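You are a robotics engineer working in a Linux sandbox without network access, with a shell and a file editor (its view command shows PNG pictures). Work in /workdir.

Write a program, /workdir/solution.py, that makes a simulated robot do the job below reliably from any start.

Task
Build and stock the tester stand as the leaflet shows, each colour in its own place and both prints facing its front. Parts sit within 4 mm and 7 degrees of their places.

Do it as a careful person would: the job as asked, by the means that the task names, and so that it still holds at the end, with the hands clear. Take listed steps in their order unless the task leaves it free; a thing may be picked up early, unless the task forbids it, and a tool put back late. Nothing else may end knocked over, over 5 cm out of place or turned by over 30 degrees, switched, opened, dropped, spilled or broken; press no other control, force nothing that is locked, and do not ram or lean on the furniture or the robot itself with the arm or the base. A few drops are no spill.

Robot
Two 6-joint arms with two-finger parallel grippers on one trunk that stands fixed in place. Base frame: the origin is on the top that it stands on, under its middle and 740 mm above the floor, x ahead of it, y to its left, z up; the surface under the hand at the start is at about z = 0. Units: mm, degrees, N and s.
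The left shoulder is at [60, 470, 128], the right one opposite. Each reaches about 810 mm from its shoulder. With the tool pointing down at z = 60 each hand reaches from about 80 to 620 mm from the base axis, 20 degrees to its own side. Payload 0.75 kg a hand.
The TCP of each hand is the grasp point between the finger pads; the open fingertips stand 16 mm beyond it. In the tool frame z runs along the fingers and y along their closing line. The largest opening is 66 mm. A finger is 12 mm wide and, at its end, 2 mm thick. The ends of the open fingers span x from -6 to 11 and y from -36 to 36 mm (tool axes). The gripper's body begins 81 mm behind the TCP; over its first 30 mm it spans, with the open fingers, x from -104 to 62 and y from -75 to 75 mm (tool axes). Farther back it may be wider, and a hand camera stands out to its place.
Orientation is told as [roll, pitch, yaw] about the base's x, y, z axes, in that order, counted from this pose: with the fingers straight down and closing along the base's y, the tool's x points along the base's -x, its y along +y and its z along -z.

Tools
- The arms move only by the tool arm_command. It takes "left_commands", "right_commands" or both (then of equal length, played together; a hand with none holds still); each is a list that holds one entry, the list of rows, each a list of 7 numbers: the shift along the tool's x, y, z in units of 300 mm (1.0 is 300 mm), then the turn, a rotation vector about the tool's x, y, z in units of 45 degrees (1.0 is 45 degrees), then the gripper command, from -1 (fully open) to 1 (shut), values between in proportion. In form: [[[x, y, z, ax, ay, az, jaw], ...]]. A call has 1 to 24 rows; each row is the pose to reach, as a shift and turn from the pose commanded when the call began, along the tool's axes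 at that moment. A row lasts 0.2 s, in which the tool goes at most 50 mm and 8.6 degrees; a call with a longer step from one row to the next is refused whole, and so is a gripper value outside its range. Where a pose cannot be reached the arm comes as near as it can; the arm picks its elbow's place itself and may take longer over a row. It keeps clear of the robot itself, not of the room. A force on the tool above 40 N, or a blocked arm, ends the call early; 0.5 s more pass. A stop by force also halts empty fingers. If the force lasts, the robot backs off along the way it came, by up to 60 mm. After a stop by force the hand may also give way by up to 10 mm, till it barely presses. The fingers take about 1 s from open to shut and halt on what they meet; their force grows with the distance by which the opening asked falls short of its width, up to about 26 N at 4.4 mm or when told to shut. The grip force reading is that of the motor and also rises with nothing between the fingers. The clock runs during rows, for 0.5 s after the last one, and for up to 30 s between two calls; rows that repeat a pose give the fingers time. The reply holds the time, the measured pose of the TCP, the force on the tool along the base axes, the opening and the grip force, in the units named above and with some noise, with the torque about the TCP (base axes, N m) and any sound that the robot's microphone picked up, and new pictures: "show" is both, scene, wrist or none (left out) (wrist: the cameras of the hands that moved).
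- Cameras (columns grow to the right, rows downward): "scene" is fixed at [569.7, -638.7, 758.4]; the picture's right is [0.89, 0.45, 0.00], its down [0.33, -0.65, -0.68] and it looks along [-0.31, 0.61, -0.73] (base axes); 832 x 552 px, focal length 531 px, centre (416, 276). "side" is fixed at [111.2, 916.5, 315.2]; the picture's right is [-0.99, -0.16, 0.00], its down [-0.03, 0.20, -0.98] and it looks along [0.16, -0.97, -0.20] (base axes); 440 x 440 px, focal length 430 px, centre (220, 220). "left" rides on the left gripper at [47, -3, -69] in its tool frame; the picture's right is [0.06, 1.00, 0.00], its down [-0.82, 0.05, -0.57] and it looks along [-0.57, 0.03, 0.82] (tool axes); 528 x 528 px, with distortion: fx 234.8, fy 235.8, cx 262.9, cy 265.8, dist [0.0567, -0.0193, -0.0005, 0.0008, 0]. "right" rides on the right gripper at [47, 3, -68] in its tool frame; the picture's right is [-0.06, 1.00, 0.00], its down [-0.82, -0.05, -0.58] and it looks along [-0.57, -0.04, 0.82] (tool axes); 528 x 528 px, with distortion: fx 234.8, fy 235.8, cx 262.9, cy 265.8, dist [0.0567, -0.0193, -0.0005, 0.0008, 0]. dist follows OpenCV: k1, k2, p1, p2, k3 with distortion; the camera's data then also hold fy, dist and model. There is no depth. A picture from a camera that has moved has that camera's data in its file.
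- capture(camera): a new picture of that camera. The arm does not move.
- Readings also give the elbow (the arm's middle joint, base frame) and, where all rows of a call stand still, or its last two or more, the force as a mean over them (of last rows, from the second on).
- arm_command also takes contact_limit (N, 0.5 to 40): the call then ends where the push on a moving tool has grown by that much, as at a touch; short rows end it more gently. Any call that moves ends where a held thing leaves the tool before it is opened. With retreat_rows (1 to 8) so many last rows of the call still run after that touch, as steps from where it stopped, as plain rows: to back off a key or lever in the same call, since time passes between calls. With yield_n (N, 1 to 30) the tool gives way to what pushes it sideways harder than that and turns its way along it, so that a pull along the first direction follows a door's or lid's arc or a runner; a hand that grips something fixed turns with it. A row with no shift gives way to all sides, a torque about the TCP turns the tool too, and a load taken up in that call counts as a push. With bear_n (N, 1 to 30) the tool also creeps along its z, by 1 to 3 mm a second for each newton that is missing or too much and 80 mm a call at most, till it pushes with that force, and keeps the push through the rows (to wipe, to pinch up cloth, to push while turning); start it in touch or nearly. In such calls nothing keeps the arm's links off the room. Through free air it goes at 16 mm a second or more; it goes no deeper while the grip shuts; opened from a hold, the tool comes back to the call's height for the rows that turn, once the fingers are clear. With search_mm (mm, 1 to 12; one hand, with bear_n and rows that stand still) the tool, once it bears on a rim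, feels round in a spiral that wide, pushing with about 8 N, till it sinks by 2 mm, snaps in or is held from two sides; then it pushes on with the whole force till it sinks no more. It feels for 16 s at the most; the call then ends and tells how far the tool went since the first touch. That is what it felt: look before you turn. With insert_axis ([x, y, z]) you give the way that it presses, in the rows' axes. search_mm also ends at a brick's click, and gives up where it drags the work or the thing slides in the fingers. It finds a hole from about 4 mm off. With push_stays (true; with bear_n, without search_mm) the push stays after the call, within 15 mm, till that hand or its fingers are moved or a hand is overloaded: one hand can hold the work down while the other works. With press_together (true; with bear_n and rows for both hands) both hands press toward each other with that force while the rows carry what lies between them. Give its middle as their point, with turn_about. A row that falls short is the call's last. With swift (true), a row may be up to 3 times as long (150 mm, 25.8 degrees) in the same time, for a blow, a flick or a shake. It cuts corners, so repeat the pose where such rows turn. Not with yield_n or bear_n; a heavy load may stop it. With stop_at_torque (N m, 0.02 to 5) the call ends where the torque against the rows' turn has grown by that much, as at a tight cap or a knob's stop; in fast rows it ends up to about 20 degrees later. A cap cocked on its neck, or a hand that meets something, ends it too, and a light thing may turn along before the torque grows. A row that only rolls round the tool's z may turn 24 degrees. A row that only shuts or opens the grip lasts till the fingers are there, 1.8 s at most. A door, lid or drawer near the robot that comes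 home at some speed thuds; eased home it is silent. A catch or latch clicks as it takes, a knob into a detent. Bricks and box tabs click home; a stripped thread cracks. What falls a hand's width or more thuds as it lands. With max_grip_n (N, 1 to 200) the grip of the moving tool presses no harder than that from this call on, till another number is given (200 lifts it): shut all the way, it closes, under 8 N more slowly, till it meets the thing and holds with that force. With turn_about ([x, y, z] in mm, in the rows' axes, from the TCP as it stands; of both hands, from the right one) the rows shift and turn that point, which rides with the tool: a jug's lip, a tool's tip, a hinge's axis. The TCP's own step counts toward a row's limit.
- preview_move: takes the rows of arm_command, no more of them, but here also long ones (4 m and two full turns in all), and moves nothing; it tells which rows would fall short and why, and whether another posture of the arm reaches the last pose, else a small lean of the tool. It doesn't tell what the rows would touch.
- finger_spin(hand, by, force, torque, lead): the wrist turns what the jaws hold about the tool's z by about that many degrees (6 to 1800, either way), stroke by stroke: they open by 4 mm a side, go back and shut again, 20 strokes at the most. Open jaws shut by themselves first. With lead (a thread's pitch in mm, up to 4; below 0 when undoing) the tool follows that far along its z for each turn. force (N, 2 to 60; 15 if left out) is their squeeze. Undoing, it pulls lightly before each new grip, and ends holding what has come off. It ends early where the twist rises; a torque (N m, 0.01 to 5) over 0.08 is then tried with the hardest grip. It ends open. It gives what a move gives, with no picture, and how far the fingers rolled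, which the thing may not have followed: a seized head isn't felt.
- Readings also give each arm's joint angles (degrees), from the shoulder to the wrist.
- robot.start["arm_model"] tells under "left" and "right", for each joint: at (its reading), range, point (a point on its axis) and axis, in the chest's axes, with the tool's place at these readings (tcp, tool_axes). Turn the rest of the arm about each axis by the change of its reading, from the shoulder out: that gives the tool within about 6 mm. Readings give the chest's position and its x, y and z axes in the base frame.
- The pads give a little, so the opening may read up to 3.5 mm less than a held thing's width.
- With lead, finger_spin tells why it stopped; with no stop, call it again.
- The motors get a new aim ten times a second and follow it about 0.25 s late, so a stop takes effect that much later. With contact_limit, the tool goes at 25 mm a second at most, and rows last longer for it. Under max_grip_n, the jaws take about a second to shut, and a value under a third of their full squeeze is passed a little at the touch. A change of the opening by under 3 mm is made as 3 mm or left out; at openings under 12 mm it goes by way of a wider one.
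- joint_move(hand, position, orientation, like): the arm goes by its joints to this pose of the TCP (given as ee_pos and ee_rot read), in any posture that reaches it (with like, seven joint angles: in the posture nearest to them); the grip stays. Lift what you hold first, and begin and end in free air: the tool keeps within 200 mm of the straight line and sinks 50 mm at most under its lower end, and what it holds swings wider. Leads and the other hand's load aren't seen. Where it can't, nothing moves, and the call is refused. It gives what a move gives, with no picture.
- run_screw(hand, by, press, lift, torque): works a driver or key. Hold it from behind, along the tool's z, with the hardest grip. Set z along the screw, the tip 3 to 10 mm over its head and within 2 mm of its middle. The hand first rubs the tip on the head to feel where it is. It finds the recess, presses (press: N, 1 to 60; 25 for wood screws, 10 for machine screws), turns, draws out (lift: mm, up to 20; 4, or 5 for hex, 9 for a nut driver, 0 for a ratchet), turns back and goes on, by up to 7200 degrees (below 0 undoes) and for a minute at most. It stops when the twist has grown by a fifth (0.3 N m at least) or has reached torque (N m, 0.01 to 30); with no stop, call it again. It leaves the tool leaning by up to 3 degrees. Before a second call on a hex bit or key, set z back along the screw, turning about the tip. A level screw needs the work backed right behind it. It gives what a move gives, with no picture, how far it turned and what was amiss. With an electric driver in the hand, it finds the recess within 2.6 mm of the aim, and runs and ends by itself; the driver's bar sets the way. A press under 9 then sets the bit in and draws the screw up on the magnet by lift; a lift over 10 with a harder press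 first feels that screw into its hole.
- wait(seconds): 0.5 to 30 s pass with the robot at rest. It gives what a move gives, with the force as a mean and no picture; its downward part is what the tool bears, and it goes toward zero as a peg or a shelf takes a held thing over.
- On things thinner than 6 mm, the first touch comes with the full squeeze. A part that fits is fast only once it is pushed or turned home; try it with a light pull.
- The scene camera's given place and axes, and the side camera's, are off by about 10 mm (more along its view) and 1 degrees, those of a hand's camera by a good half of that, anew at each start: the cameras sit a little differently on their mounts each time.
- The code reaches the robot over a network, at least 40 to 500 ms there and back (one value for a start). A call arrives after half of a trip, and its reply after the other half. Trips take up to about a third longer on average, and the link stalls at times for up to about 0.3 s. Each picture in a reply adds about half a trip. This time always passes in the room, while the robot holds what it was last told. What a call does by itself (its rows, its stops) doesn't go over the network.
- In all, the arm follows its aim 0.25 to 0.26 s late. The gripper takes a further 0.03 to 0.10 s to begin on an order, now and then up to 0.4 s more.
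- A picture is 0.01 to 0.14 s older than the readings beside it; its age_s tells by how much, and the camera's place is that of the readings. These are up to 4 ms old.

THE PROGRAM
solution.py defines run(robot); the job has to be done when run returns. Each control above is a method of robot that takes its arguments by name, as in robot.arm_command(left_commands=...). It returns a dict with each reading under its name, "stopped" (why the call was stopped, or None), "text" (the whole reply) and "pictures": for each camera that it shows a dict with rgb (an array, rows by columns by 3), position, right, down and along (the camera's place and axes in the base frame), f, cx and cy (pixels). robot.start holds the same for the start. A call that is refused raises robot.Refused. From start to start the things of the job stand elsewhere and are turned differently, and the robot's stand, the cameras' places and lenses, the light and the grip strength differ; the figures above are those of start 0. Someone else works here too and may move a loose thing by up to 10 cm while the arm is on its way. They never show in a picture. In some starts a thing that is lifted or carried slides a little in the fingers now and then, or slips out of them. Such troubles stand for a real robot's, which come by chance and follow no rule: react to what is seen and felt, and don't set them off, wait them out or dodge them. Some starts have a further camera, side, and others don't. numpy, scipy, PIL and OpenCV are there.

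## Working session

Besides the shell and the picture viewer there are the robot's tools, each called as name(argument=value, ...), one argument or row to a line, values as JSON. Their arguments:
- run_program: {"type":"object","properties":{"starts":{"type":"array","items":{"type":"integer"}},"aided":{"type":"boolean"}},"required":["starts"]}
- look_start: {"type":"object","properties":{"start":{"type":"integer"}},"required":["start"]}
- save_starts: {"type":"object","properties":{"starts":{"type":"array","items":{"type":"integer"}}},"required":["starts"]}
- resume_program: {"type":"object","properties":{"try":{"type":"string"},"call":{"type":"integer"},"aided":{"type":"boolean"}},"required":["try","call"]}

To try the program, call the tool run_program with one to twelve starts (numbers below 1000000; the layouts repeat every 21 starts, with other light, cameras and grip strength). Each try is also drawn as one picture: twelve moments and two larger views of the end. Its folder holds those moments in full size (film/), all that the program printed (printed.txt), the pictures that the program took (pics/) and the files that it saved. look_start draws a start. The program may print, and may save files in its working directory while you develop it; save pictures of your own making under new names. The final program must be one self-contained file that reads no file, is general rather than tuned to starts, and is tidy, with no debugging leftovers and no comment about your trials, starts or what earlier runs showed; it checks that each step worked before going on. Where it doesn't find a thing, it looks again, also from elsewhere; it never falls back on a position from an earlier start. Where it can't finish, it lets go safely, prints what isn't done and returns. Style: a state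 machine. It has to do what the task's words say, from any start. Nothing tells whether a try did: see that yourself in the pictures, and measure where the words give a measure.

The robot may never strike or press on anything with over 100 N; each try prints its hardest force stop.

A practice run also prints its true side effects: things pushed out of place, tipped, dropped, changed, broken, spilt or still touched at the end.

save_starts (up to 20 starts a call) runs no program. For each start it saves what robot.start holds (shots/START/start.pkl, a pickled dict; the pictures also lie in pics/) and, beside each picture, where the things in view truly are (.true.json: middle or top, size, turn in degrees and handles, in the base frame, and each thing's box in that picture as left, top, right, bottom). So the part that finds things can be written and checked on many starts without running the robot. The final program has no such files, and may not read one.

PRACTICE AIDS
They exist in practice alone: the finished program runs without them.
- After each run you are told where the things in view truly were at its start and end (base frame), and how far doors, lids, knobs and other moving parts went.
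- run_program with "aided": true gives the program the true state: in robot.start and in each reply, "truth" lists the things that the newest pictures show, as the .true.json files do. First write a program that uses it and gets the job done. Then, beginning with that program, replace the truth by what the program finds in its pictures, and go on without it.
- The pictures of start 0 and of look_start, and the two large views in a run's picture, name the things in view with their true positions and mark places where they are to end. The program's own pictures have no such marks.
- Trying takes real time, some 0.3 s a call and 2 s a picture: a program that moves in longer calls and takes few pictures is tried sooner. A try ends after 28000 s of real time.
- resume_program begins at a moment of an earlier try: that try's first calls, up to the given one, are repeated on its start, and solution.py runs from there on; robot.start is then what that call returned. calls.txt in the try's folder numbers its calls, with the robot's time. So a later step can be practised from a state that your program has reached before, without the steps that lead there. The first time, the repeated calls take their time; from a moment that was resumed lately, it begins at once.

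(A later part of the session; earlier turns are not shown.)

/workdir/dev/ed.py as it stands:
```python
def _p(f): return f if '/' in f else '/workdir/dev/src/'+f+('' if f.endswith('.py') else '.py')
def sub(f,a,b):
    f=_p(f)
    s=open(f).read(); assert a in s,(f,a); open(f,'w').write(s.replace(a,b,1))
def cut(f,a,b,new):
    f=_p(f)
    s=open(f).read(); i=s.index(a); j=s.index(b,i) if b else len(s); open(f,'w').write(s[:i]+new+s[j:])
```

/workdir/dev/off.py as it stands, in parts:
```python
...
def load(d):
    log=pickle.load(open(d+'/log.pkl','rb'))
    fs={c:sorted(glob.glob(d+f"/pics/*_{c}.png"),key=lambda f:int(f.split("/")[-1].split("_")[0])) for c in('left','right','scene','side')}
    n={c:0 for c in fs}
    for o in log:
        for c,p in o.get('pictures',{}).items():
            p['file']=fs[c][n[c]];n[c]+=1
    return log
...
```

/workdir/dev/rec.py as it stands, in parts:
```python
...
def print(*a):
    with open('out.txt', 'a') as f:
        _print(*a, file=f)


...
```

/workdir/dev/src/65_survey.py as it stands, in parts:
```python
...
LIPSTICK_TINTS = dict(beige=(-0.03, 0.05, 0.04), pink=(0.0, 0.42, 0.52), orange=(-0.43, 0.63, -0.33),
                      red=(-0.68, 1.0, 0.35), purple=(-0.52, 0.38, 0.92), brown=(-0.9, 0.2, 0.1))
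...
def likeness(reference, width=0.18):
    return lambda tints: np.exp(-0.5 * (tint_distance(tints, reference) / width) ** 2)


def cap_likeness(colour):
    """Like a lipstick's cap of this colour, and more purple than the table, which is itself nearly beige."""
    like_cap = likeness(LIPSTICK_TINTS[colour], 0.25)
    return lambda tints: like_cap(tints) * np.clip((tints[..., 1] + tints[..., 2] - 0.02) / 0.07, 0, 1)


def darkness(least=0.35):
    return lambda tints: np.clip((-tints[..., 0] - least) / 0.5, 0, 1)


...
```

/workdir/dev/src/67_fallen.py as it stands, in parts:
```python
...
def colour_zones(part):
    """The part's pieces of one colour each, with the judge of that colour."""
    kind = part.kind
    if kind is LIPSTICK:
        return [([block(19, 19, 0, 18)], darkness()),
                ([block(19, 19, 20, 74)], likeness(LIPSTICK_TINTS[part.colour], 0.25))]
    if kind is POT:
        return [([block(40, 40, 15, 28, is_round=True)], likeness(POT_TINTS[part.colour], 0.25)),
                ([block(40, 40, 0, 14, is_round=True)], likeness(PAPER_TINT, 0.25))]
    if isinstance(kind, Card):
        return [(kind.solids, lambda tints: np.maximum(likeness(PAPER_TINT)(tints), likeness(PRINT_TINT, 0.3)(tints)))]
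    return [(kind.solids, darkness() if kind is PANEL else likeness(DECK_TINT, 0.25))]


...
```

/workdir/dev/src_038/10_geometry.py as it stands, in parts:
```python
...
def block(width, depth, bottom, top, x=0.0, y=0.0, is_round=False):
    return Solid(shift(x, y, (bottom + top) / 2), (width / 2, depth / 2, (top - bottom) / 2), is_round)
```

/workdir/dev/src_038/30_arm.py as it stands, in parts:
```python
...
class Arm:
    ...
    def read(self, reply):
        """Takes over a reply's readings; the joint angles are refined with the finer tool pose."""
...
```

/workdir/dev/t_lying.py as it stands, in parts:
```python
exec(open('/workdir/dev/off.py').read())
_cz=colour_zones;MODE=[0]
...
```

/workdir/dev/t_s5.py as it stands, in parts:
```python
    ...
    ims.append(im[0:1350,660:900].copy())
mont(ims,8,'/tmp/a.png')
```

View /workdir/runs/038_start158/film.png

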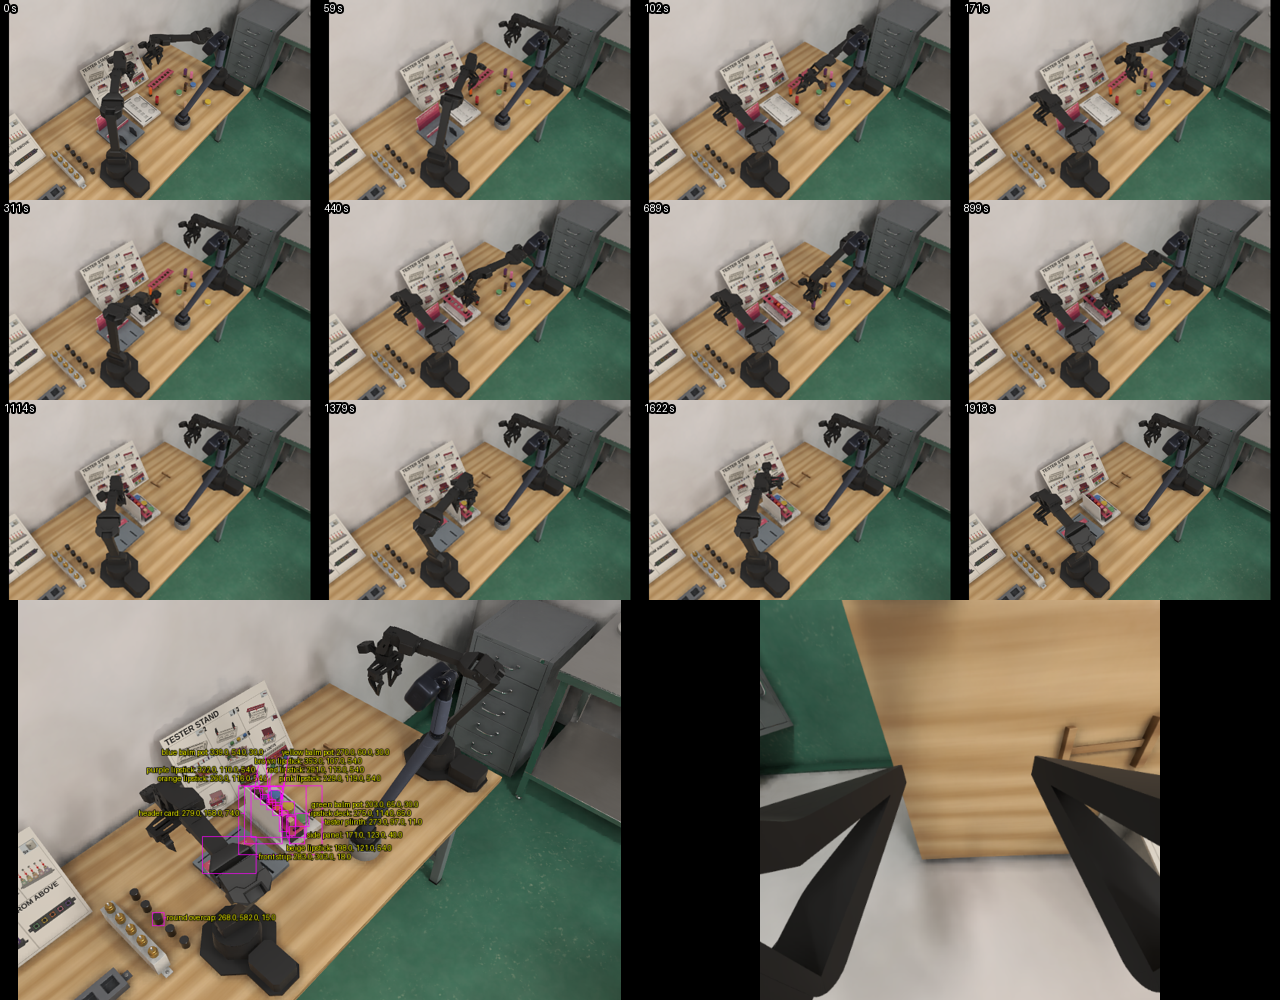

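```bash
cd /workdir && python - <<'E'
exec(open('dev/ed.py').read())
sub('67_fallen','''        return [([block(19, 19, 0, 18)], darkness()),
                ([block(19, 19, 20, 74)], likeness(LIPSTICK_TINTS[part.colour], 0.25))]''','''        return [([block(19, 19, 0, 18)], darkness()), ([block(19, 19, 20, 74)], cap_likeness(part.colour))]''')
exec(open('/workdir/dev/off.py').read())
log=load('runs/038_start158')
fs=[p['file'] for i,o in enumerate(log) if 478<=i<=500 for p in o['pictures'].values()]
print(fs)
ims=[cv2.imread(f) for f in fs[-6:]]
cv2.imwrite('/tmp/a.png',np.vstack([np.hstack(ims[:3]),np.hstack(ims[3:6])]))
E
sed -n 1,202p dev/src/50_parts.py; sed -n 244,360p dev/src/50_parts.py
```

```text
['runs/038_start158/pics/531_left.png', 'runs/038_start158/pics/533_left.png', 'runs/038_start158/pics/535_left.png', 'runs/038_start158/pics/543_left.png', 'runs/038_start158/pics/546_left.png', 'runs/038_start158/pics/548_left.png', 'runs/038_start158/pics/550_left.png', 'runs/038_start158/pics/552_left.png']


# ---------------------------------------------------------------- the kit
# Plinth frame: origin under its middle, x along the lipstick row, -y toward its front.
# Every part has its origin in the middle of its underside and the plinth's axes when it is in its place.

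PLINTH_TOP = 22.0
ROW_Y, HEADER_Y, STRIP_Y, POT_Y, PANEL_X = 18.0, 64.0, -68.0, -38.0, 104.0
LIPSTICK_X, POT_X = np.arange(6) * 31 - 77.5, np.array([-68.0, 0, 68])
SLOT_FLOOR, STRIP_FLOOR, LIPSTICK_FLOOR, POT_FLOOR, DECK_LEVEL, DECK_TOP = 6.0, 12.0, 17.0, 16.0, 62.0, 68.0
PLINTH_BLOCK = block(232, 154, 0, PLINTH_TOP)

PLINTH_RIM = rim_edges(0, 0, 232, 154, PLINTH_TOP, WHITE, is_hole=False)
PLINTH_SLOTS = np.vstack([rim_edges(0, y, 171, 4.6, PLINTH_TOP - 1.3, WHITE) for y in (HEADER_Y, STRIP_Y)]
                         + [rim_edges(x, ROW_Y, 6.6, 56.8, PLINTH_TOP - 1.3, WHITE) for x in (-PANEL_X, PANEL_X)])
PLINTH_POCKETS = np.vstack([rim_edges(x, ROW_Y, 21.8, 21.8, PLINTH_TOP - 1.3, WHITE, 0.3) for x in LIPSTICK_X]
                           + [circle_edges(x, POT_Y, 20.8, PLINTH_TOP - 1.3, WHITE, 0.3) for x in POT_X])
DECK_HOLES = np.vstack([rim_edges(x, 0, 20.2, 20.2, 4.7, RED, 0.6) for x in LIPSTICK_X]
                       + [rim_edges(x, 0, 7.2, 21.2, 4.7, RED, 0.6) for x in (-PANEL_X, PANEL_X)])

# Rack frame: origin under its middle, x from the side panels toward the header card.
RACK_BLOCK = block(220, 195, 0, 16)
RACK_PLACES = {"first side panel": planar(-70.5, -40, -90, 4), "second side panel": planar(-70.5, 40, -90, 4),
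               "front strip": planar(19.5, 0, -90, 4), "header card": planar(94.5, 0, -90, 4)}
REST_HEIGHT = 14.0
REST_SOLIDS = [block(136, 12, -14, 0), block(12, 80, -14, 0, -62), block(12, 80, -14, 0, 62)]

# Leaflet frame: origin at the middle of its foot, x away from the reader.
LEAFLET_SOLIDS = [block(50, 424, 0, 326, 23).at(turn(y=35)), block(130, 424, 0, 100, 135)]
LEAFLET_PAGE = shift(z=2.5) @ turn(y=35) @ turn(z=-90) @ turn(x=90)
PLAN_ON_LEAFLET = LEAFLET_PAGE @ shift(134.5, 42.8) @ np.diag([0.457, 0.433, 1, 1])


def level_outline(solid, eye, contrast):
    edges = box_edges(solid, eye, contrast)
    return edges[edges[:, 5] == 0]


def plinth_outline(eye):
    return level_outline(PLINTH_BLOCK, eye, (-0.5, 0, 0.8))


def plinth_edges(eye):
    rim = PLINTH_RIM.copy()
    rim[wall_slant(rim, eye) > 0, 12] = 0.3
    holes = np.vstack([PLINTH_SLOTS, PLINTH_POCKETS])
    slant = wall_slant(holes, eye)
    return np.vstack([rim, holes[(slant > -0.9) & (slant < np.where(holes[:, 12] < 1, 0.25, 0.7))]])


def rack_edges(eye):
    return level_outline(RACK_BLOCK, eye, BLUISH)


def leaflet_edges(eye):
    """The leaflet's foot, and the plinth, deck and pots in its view from above."""
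    foot = placed_edges(line_edge((-210, 0, 0), (210, 0, 0), (0, 1, 0), WHITE), LEAFLET_PAGE)
    plan = [rim_edges(0, 0, 232, 154, 0, DARK, is_hole=False), rim_edges(0, ROW_Y, 232, 56, 0, RED, is_hole=False),
            *(circle_edges(x, POT_Y, 22, 0, DARK, is_hole=False) for x in POT_X)]
    plan = placed_edges(np.vstack(plan), PLAN_ON_LEAFLET)
    plan[:, 3:6] /= norm(plan[:, 3:6])[:, None]
    return np.vstack([foot, plan])


def pinch(point, azimuth, tilt):
    """The tool's pose on a part that it pinches at this point."""
    return shift(*point) @ attitudes([azimuth], [tilt])[0] @ shift(*-PINCH)


def skimming(grip, level):
    """The grip, raised or lowered till the fingertips just clear this level."""
    tips = apply(grip, [(x, 0, FINGER_SECTIONS[-1, 0]) for x in FINGER_SECTIONS[-1, 1:3]])
    return shift(z=level + 1 - tips[:, 2].min()) @ grip


def tilt_cost(tilt):
    """Small tilts are best, and those that turn the camera toward the part's side."""
    return (abs(tilt + 5) / 20) ** 2 * (2 if tilt > 0 else 1)


class Hold:
    """One way to pinch a part: the tool's poses on it, each with a cost, and the width between the pads.

    The margin is the room beside each pad when the fingers come, the slack when they leave.
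    A shallow hold takes a flat part from what it lies on, with the fingertips down on that.
    """

    def __init__(self, width, margin, slack, choices, is_shallow=False):
        self.width, self.is_shallow = width, is_shallow
        self.taking, self.leaving = width + 2 * margin, width + 2 * slack
        self.grips, self.costs = (np.array(column) for column in zip(*choices))

    @functools.cache
    def turned(self, angle):
        """For each grip, the index of the grip that it becomes when the part is turned by this angle."""
        return abs((turn(z=angle) @ self.grips)[:, None] - self.grips).sum((2, 3)).argmin(1)


class Kind:
    """What all parts of one sort have in common."""

    solids, symmetries, holds = (), (0,), ()
    # How deep the part sinks into its place.
    depth = PLINTH_TOP - SLOT_FLOOR
    # How far above its place it may seem to stop, by the arm's readings, and still be let go.
    shortfall = 8.0
    # How near to the middle of its opening it is brought, along its x, y and z.
    tolerance = (0.6, 0.6, 2.0)
    # By how much it may have pivoted between the pads when it has met something.
    pivots = (3, 6, 12, 18)
    # Where it is held for a look at its opening, if it hides that from the camera when it is right above it.
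    aside = None

    @property
    def blinds(self):
        """The pieces that block a view."""
        return self.solids

    @property
    def size(self):
        """Half of its greatest length."""
        return self.solids[0].half.max()

    def skin(self):
        return np.vstack([solid.surface(14) for solid in self.solids])

    def edges(self, eye, colour):
        raise NotImplementedError

    def sway(self, eye):
        """How much the part's sideways offset counts in a picture of the hand from this eye."""
        return 0.5

    def is_telling(self, eyes):
        """Whether a view from these places can tell that the part is in its seat."""
        return np.ones(eyes.shape[:-1], bool)

    def entering(self, grips):
        """How the part is tilted as it enters its place, for each of these grips."""
        return np.eye(4)

    def seatings(self):
        """The ways in which the part may have come to rest at its place: each a pose there, with its covariance."""
        poses = [shift(z=height) for height in (0, 5, 10)]
        if self.solids[0].half[:2].max() > 25:
            poses += [self.cocked(side, self.depth) for side in (-1, 1)]
        return [(offset, spread((0.8, 0.8, 3.0), (1.5, 1.5, 2))) for offset in poses]

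    def cocked(self, side, rise):
        """The part turned about the end of its underside on this side, so that the other end is up by the rise."""
        half = self.solids[0].half[:2]
        end = side * np.eye(3)[half.argmax()]
        tilt = np.cross(UP, end) * rise / (2 * half.max()) / DEG
        return shift(*end * half.max()) @ turn(*tilt) @ shift(*-end * half.max())


class Panel(Kind):
    solids, symmetries = (block(6, 56, 0, 56), block(6, 20, 56, 68)), (0, 180)
    holds = (Hold(6, 6, 4, [(pinch((0, 0, 40), azimuth, tilt), tilt_cost(tilt))
                            for azimuth in (90, -90) for tilt in range(-60, 41, 10)]),
             Hold(56, 5, 5, [(shift(z=28) @ turn(y=side) @ turn(z=spin) @ skimming(pinch((x, 0, 0), 0, tilt), -3),
                              30 + abs(x) + tilt_cost(tilt) / 4)
                             for side in (90, -90) for spin in (0, 90, 180, 270)
                             for x in ((-19, 19) if spin % 180 else (0,))
                             for tilt in ((-20, 0, 20) if x else (-40, -33, -25, -10, 10, 25, 33, 40))],
                  is_shallow=True))

    def sway(self, eye):
        return 0.0

    def is_telling(self, eyes):
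        return abs(eyes[..., 0]) > 0.25 * norm(eyes)

    def edges(self, eye, colour):
        body = box_edges(self.solids[0], eye, DARK, bevel=0.4, creases=0.8, step=2.5, is_glossy=True)
        tab = box_edges(self.solids[1], eye, DARK, bevel=1.0, creases=0.3, step=2.5, is_glossy=True)
        body = body[~self.solids[1].hides(eye, body[:, :3], 0.8)]
        tab = tab[(tab[:, 2] > 58) & ((tab[:, 2] > 66) | ~self.solids[0].hides(eye, 3 * tab[:, :3] - 2 * eye, 0.8))]
        tab[self.solids[0].hides(eye, 3 * tab[:, :3] - 2 * eye), 9:13] = (*ANY, 0.3)
        edges = np.vstack([body, tab])
        edges[abs(edges[:, 3]) > 0.9, 12] *= 2.5
        return edges


class Deck(Kind):
    solids, symmetries, depth = (block(232, 56, 0, 6),), (0, 180), 12.0
    blinds = (*(block(232, 18, 0, 6, 0, y) for y in (-19, 19)), *(block(28, 20, 0, 6, x) for x in (-102, 102)),
              *(block(10, 20, 0, 6, x) for x in LIPSTICK_X[1:] - 15.5))
    holds = (Hold(56, 5, 5, [(pinch((x, 0, -5), azimuth, tilt), abs(x) / 8 + tilt_cost(tilt))
                             for azimuth in (0, 180) for x in (0, -18, 18, -36, 36) for tilt in range(-40, 31, 10)]),
             Hold(10.8, 4, 3, [(skimming(pinch((x, 0, 3), azimuth, tilt), 0), 20 + abs(x) / 4 + abs(tilt) / 3)
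                               for azimuth in (90, -90) for x in (0, -31, 31) for tilt in range(-30, 31, 10)],
                  is_shallow=True))

    def edges(self, eye, colour):
        holes = DECK_HOLES.copy()
        slant = wall_slant(holes, eye)
        holes[slant > 0, 2] = 1.3
        return np.vstack([box_edges(self.solids[0], eye, RED, bevel=0.6), holes[abs(slant) < 0.9]])


            foot[:, 6:9] = -foot[:, :3] / 19.5 * [1, 1, 0]
        bearing, opening = np.arctan2(eye[1], eye[0]), np.arccos(min(20 / norm(eye[:2]), 1))
        radials = [np.array([np.cos(bearing + side * opening), np.sin(bearing + side * opening), 0])
                   for side in (-1, 1)]
        flanks = [line_edge(19.8 * radial + low * UP, 19.8 * radial + high * UP, -radial, contrast, 2.0)
                  for radial in radials for low, high, contrast in ((0, 14, WHITE), (15, 28, lid))] if opening else []
        return np.vstack([top[is_near == (eye[2] < 28)], seam[is_near], foot[is_near == (eye[2] > 0)], *flanks])


class Card(Kind):
    """A white board whose print is on its -y face. It goes in with the corner next to the grip first."""

    shortfall, tolerance, pivots = 4.5, (1.8, 0.6, 2.0), np.arange(1.5, 13, 1.5)
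    RISE = 11.5

    def __init__(self, height, bite, floor, aside=None):
        self.height, self.depth, self.aside = height, PLINTH_TOP - floor, aside
        self.solids = (block(170, 4, 0, height),)
        choices = [(pinch((x, 0, height - bite), azimuth, tilt), abs(x) / 25 + tilt_cost(tilt))
                   for azimuth in (0, 180) for x in (0, -34, 34, -50, 50, -60, 60) for tilt in range(-50, 41, 10)]
        if height > 100:
            # Where the foot of a tall card is shows only to a camera beyond one of its ends.
            choices = [(grip, cost + 6 * (abs(apply(grip, CAMERA)[0]) < 100)) for grip, cost in choices]
        self.holds = (Hold(4, 6, 4, choices),)

    def sway(self, eye):
        return float(abs(eye[0]) > 98)

    def is_telling(self, eyes):
        return eyes[..., 1] < -0.15 * norm(eyes)

    def entering(self, grips):
        return np.where(grips[..., :1, 3:] > 0, self.cocked(1, self.RISE), self.cocked(-1, self.RISE))

    def seatings(self):
        astray = [shift(x=-side * overhang) @ self.cocked(side, self.depth)
                  for side in (-1, 1) for overhang in (2, 7, 13)]
        astray += [shift(x, 0, self.depth) for x in (-5, 5)]
        home = (np.eye(4), spread((0.8, 0.5, 0.8), (1.5, 0.4, 0.3)))
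        return [home] + [(offset, spread((3, 0.5, 1), (1.5, 1, 0.3))) for offset in astray]

    def edges(self, eye, colour):
        edges = box_edges(self.solids[0], eye, BRIGHT, creases=1.0, step=7.0)
        is_kept, is_short, (x, y, z) = edges[:, 9:12].any(1), abs(edges[:, 4]) > 0.5, edges[:, :3].T
        if eye[1] > 25:
            # Its back may lie in shadow.
            return without_contrast(edges[is_kept])
        if eye[1] < -25:
            edges[:, 12] = 0.3
        else:
            # Seen edge-on, only its ends tell where the card is within its own plane.
            edges[is_short & is_kept & (z > 1), 9:12] = (-0.3, 0.2, 0.7)
            edges[(z > self.height - 1) & (is_short | (x * np.sign(eye[0]) < -60)), 12] = 8.0
            if abs(eye[0]) > 98:
                is_kept |= is_short
                edges[is_short, 12] = 8.0
                edges[x * np.sign(eye[0]) > 84, 9:12] = ANY
        on_print = (y < 0) & ~is_short & (eye[1] < -2)
        inward = (self.solids[0].place[:3, 3] - edges[on_print, :3]) * [1, 0, 1] * (1 - abs(edges[on_print, 3:6]))
        edges[on_print, 6:9], edges[on_print, 9:12] = inward / norm(inward)[:, None], RED
        edges[on_print, 12] = np.maximum(edges[on_print, 12], 1)
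        return edges[on_print | is_kept]


PANEL, DECK, LIPSTICK, POT = Panel(), Deck(), Lipstick(), Pot()
HEADER, STRIP = Card(135, 20, SLOT_FLOOR), Card(36, 14, STRIP_FLOOR, aside=(0, 14, 12))
RACK_KINDS = dict(zip(RACK_PLACES, (PANEL, PANEL, STRIP, HEADER)))


class Part:
    """One part of the kit. Its place is in the base frame, None while it is lost.

    Its seat is where it belongs and its socket where it sits now, if it does, both in the plinth's frame.
    Its home is its place in the rack, if it comes from there.
    """

    def __init__(self, name, kind, place=None, colour=None, seat=None):
        self.name, self.kind, self.place, self.colour, self.seat = name, kind, place, colour, seat
        self.socket = self.home = self.last_seen = None
        self.setbacks, self.tried_tools = 0, []

    @property
    def is_seated(self):
        return self.socket is not None and norm(self.socket[:3, 3] - self.seat[:3, 3]) < 6

    def solids(self, place=None):
        place = self.place if place is None else place
        return [] if place is None else [solid.at(place) for solid in self.kind.solids]

    def edges(self, eye):
        return self.kind.edges(eye, self.colour)

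    def times_tried(self, tools):
        """For each of these tool poses, how often a hand has already gone for the part with a like one."""
        gaps = abs(tools - np.reshape(self.tried_tools, (-1, 1, 4, 4)))
        return ((norm(gaps[..., :3, 3]) < 15) & (gaps[..., :3, :3].max((2, 3)) < 0.6)).sum(0)


def kit(lipstick_colours, pot_colours):
    """The parts in the order of the leaflet's steps."""
    return [Part("first side panel", PANEL, seat=shift(-PANEL_X, ROW_Y, SLOT_FLOOR)),
            Part("second side panel", PANEL, seat=shift(PANEL_X, ROW_Y, SLOT_FLOOR)),
            Part("lipstick deck", DECK, seat=shift(0, ROW_Y, DECK_LEVEL)),
            *(Part(colour + " lipstick", LIPSTICK, colour=colour, seat=shift(x, ROW_Y, LIPSTICK_FLOOR))
              for colour, x in zip(lipstick_colours, LIPSTICK_X)),
            *(Part(colour + " balm pot", POT, colour=colour, seat=shift(x, POT_Y, POT_FLOOR))
              for colour, x in zip(pot_colours, POT_X)),
            Part("header card", HEADER, seat=shift(0, HEADER_Y, SLOT_FLOOR)),
            Part("front strip", STRIP, seat=shift(0, STRIP_Y, STRIP_FLOOR))]


def group_edges(eye, base_edges, members, shown):
    """The edges of a base and of the shown parts on it that the parts, given with their poses on it, leave in sight."""
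    groups = [(None, base_edges)] + [(part, placed_edges(part.edges(apply(inv(place), eye)), place))
                                     for part, place in members if part.kind in shown]
    return np.vstack([edges[in_sight(eye, edges[:, :3], [solid for part, place in members if part is not owner
                                                         for solid in part.solids(place)])] for owner, edges in groups])
```

View /tmp/a.png

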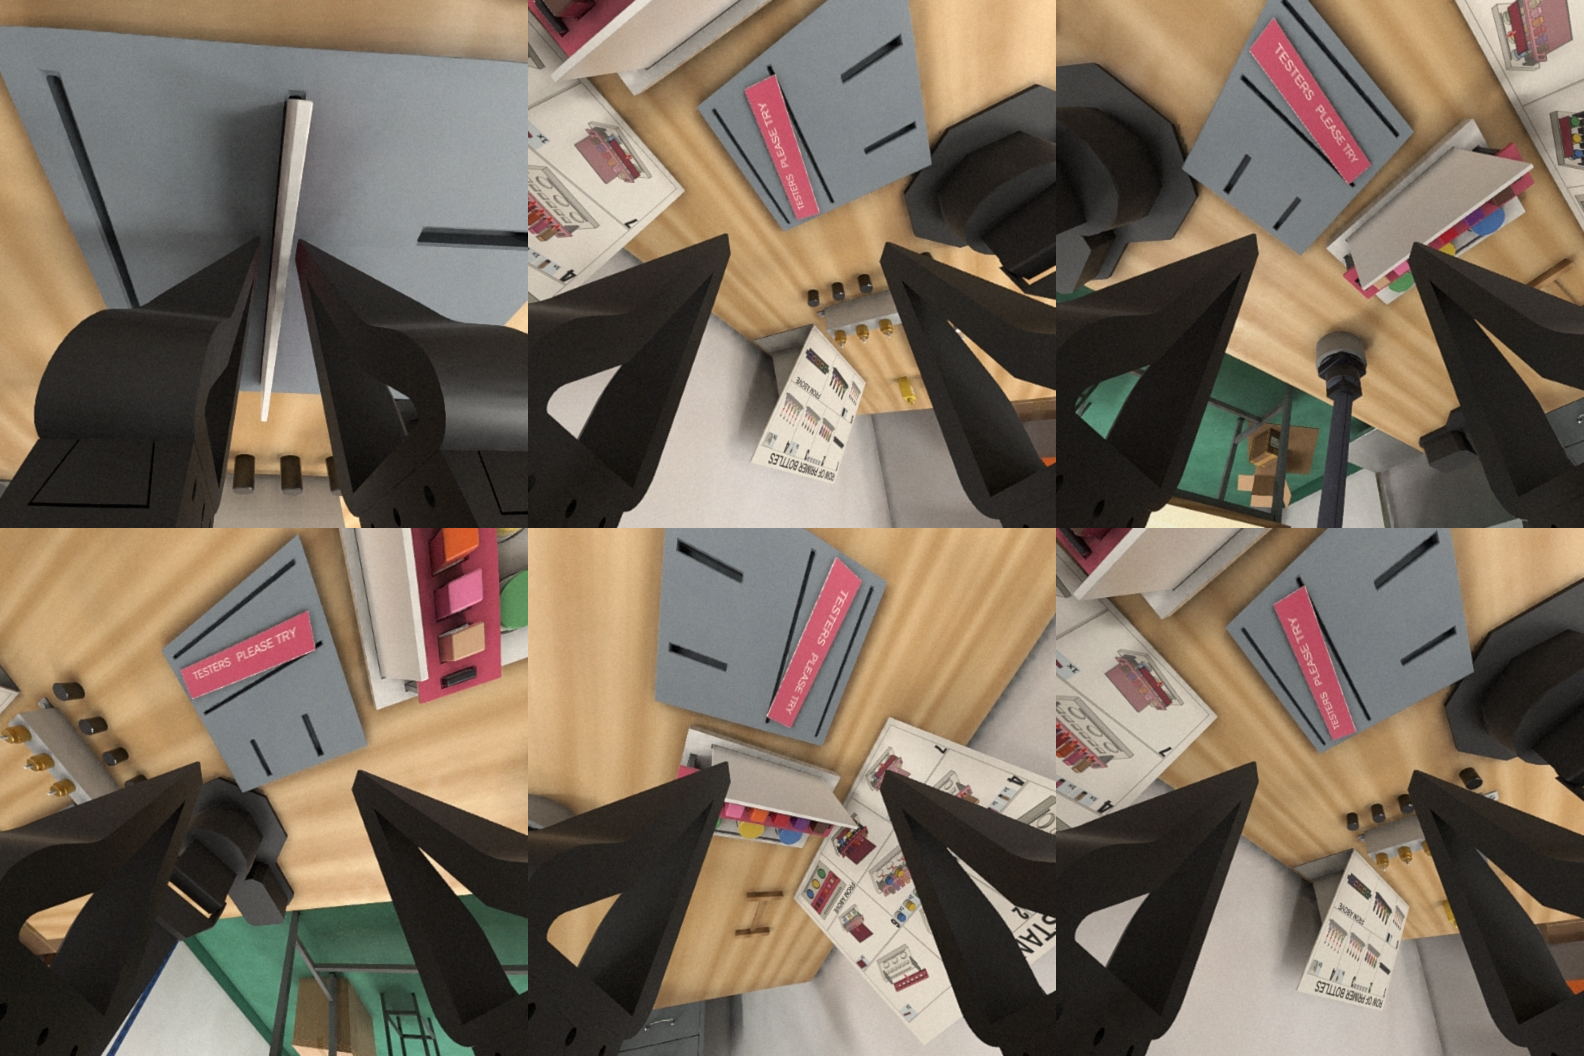

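```bash
cd /workdir && for d in runs/*_start*; do [ -f $d/out.txt ] || continue; if grep -q "staged\|def _drop\|DROP" $d/solution.py; then continue; fi; echo $d; done > /tmp/plain.txt; wc -l /tmp/plain.txt; cut -d_ -f1 /tmp/plain.txt | uniq -c | tr '\n' ' '; for d in $(cat /tmp/plain.txt); do awk -v f=$d '/^== /{cur=$2" "$3} /left the tool/{print f, cur, substr($0,1,70)}' $d/out.txt; done; head -20 dev/drop.py
```

```text
102 /tmp/plain.txt
      1 runs/016       4 runs/017       3 runs/018       8 runs/019      12 runs/020      12 runs/024       4 runs/025       4 runs/026      12 runs/027      12 runs/032       6 runs/033      12 runs/034      12 runs/038 runs/019_start7 lipstick deck carry: the right arm was stopped: stopped in row 4 (right hand): the h
runs/020_start22 second side carry: the left arm was stopped: stopped in row 5 (left hand): the hel
runs/020_start28 lipstick deck carry: the right arm was stopped: stopped in row 4 (right hand): the h
runs/020_start28 header card carry: the left arm was stopped: stopped in row 5 (left hand): the hel
runs/024_start104 brown lipstick carry: the right arm was stopped: stopped in row 5 (right hand): the h
runs/033_start133 lipstick deck grasp: the right arm was stopped: stopped in row 7 (right hand): the h
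runs/038_start154 lipstick deck align: the right arm was stopped: stopped in row 5 (right hand): the h
runs/038_start158 front strip carry: the left arm was stopped: stopped in row 7 (left hand): the hel


# ---- dev only: staged drops, to exercise the recovery
DROP={}
_carry=Job.carry
def carry(self):
    arm,part=self.transfer.arm,self.part
    if not DROP:
        seed=int(abs(self.robot.start['left_ee_pos'][0]*10+self.robot.start['right_ee_pos'][2]*1000));r=np.random.default_rng(seed)
        names=[p.name for p in self.cell.parts];DROP['r']=r
        DROP['names']=set(WHICH(names,r));DROP['all']=set(DROP['names'])
    if part.name in DROP['names']:
        DROP['names'].remove(part.name);pl=arm.play;n=int(DROP['r'].integers(2,6))
        def play(aims,**k):
            del arm.play
            jaw=float(np.clip(1-2*(arm.width+8)/66,-1,1))
            a=np.array(aims[:n+3]);steps=untwist(inv(arm.chain.forward(arm.aim))@arm.chain.forward(a))
            rows=[(s/np.repeat([300,45*DEG],3)).tolist()+[1.0 if i<n else jaw] for i,s in enumerate(steps)]
            arm.read(arm.robot.arm_command(**{arm.name+'_commands':[rows]}));arm.aim=arm.q.copy() if arm.reply['stopped'] else a[-1]
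            arm.set_opening(arm.width+8,3) if not arm.holds() else None
```

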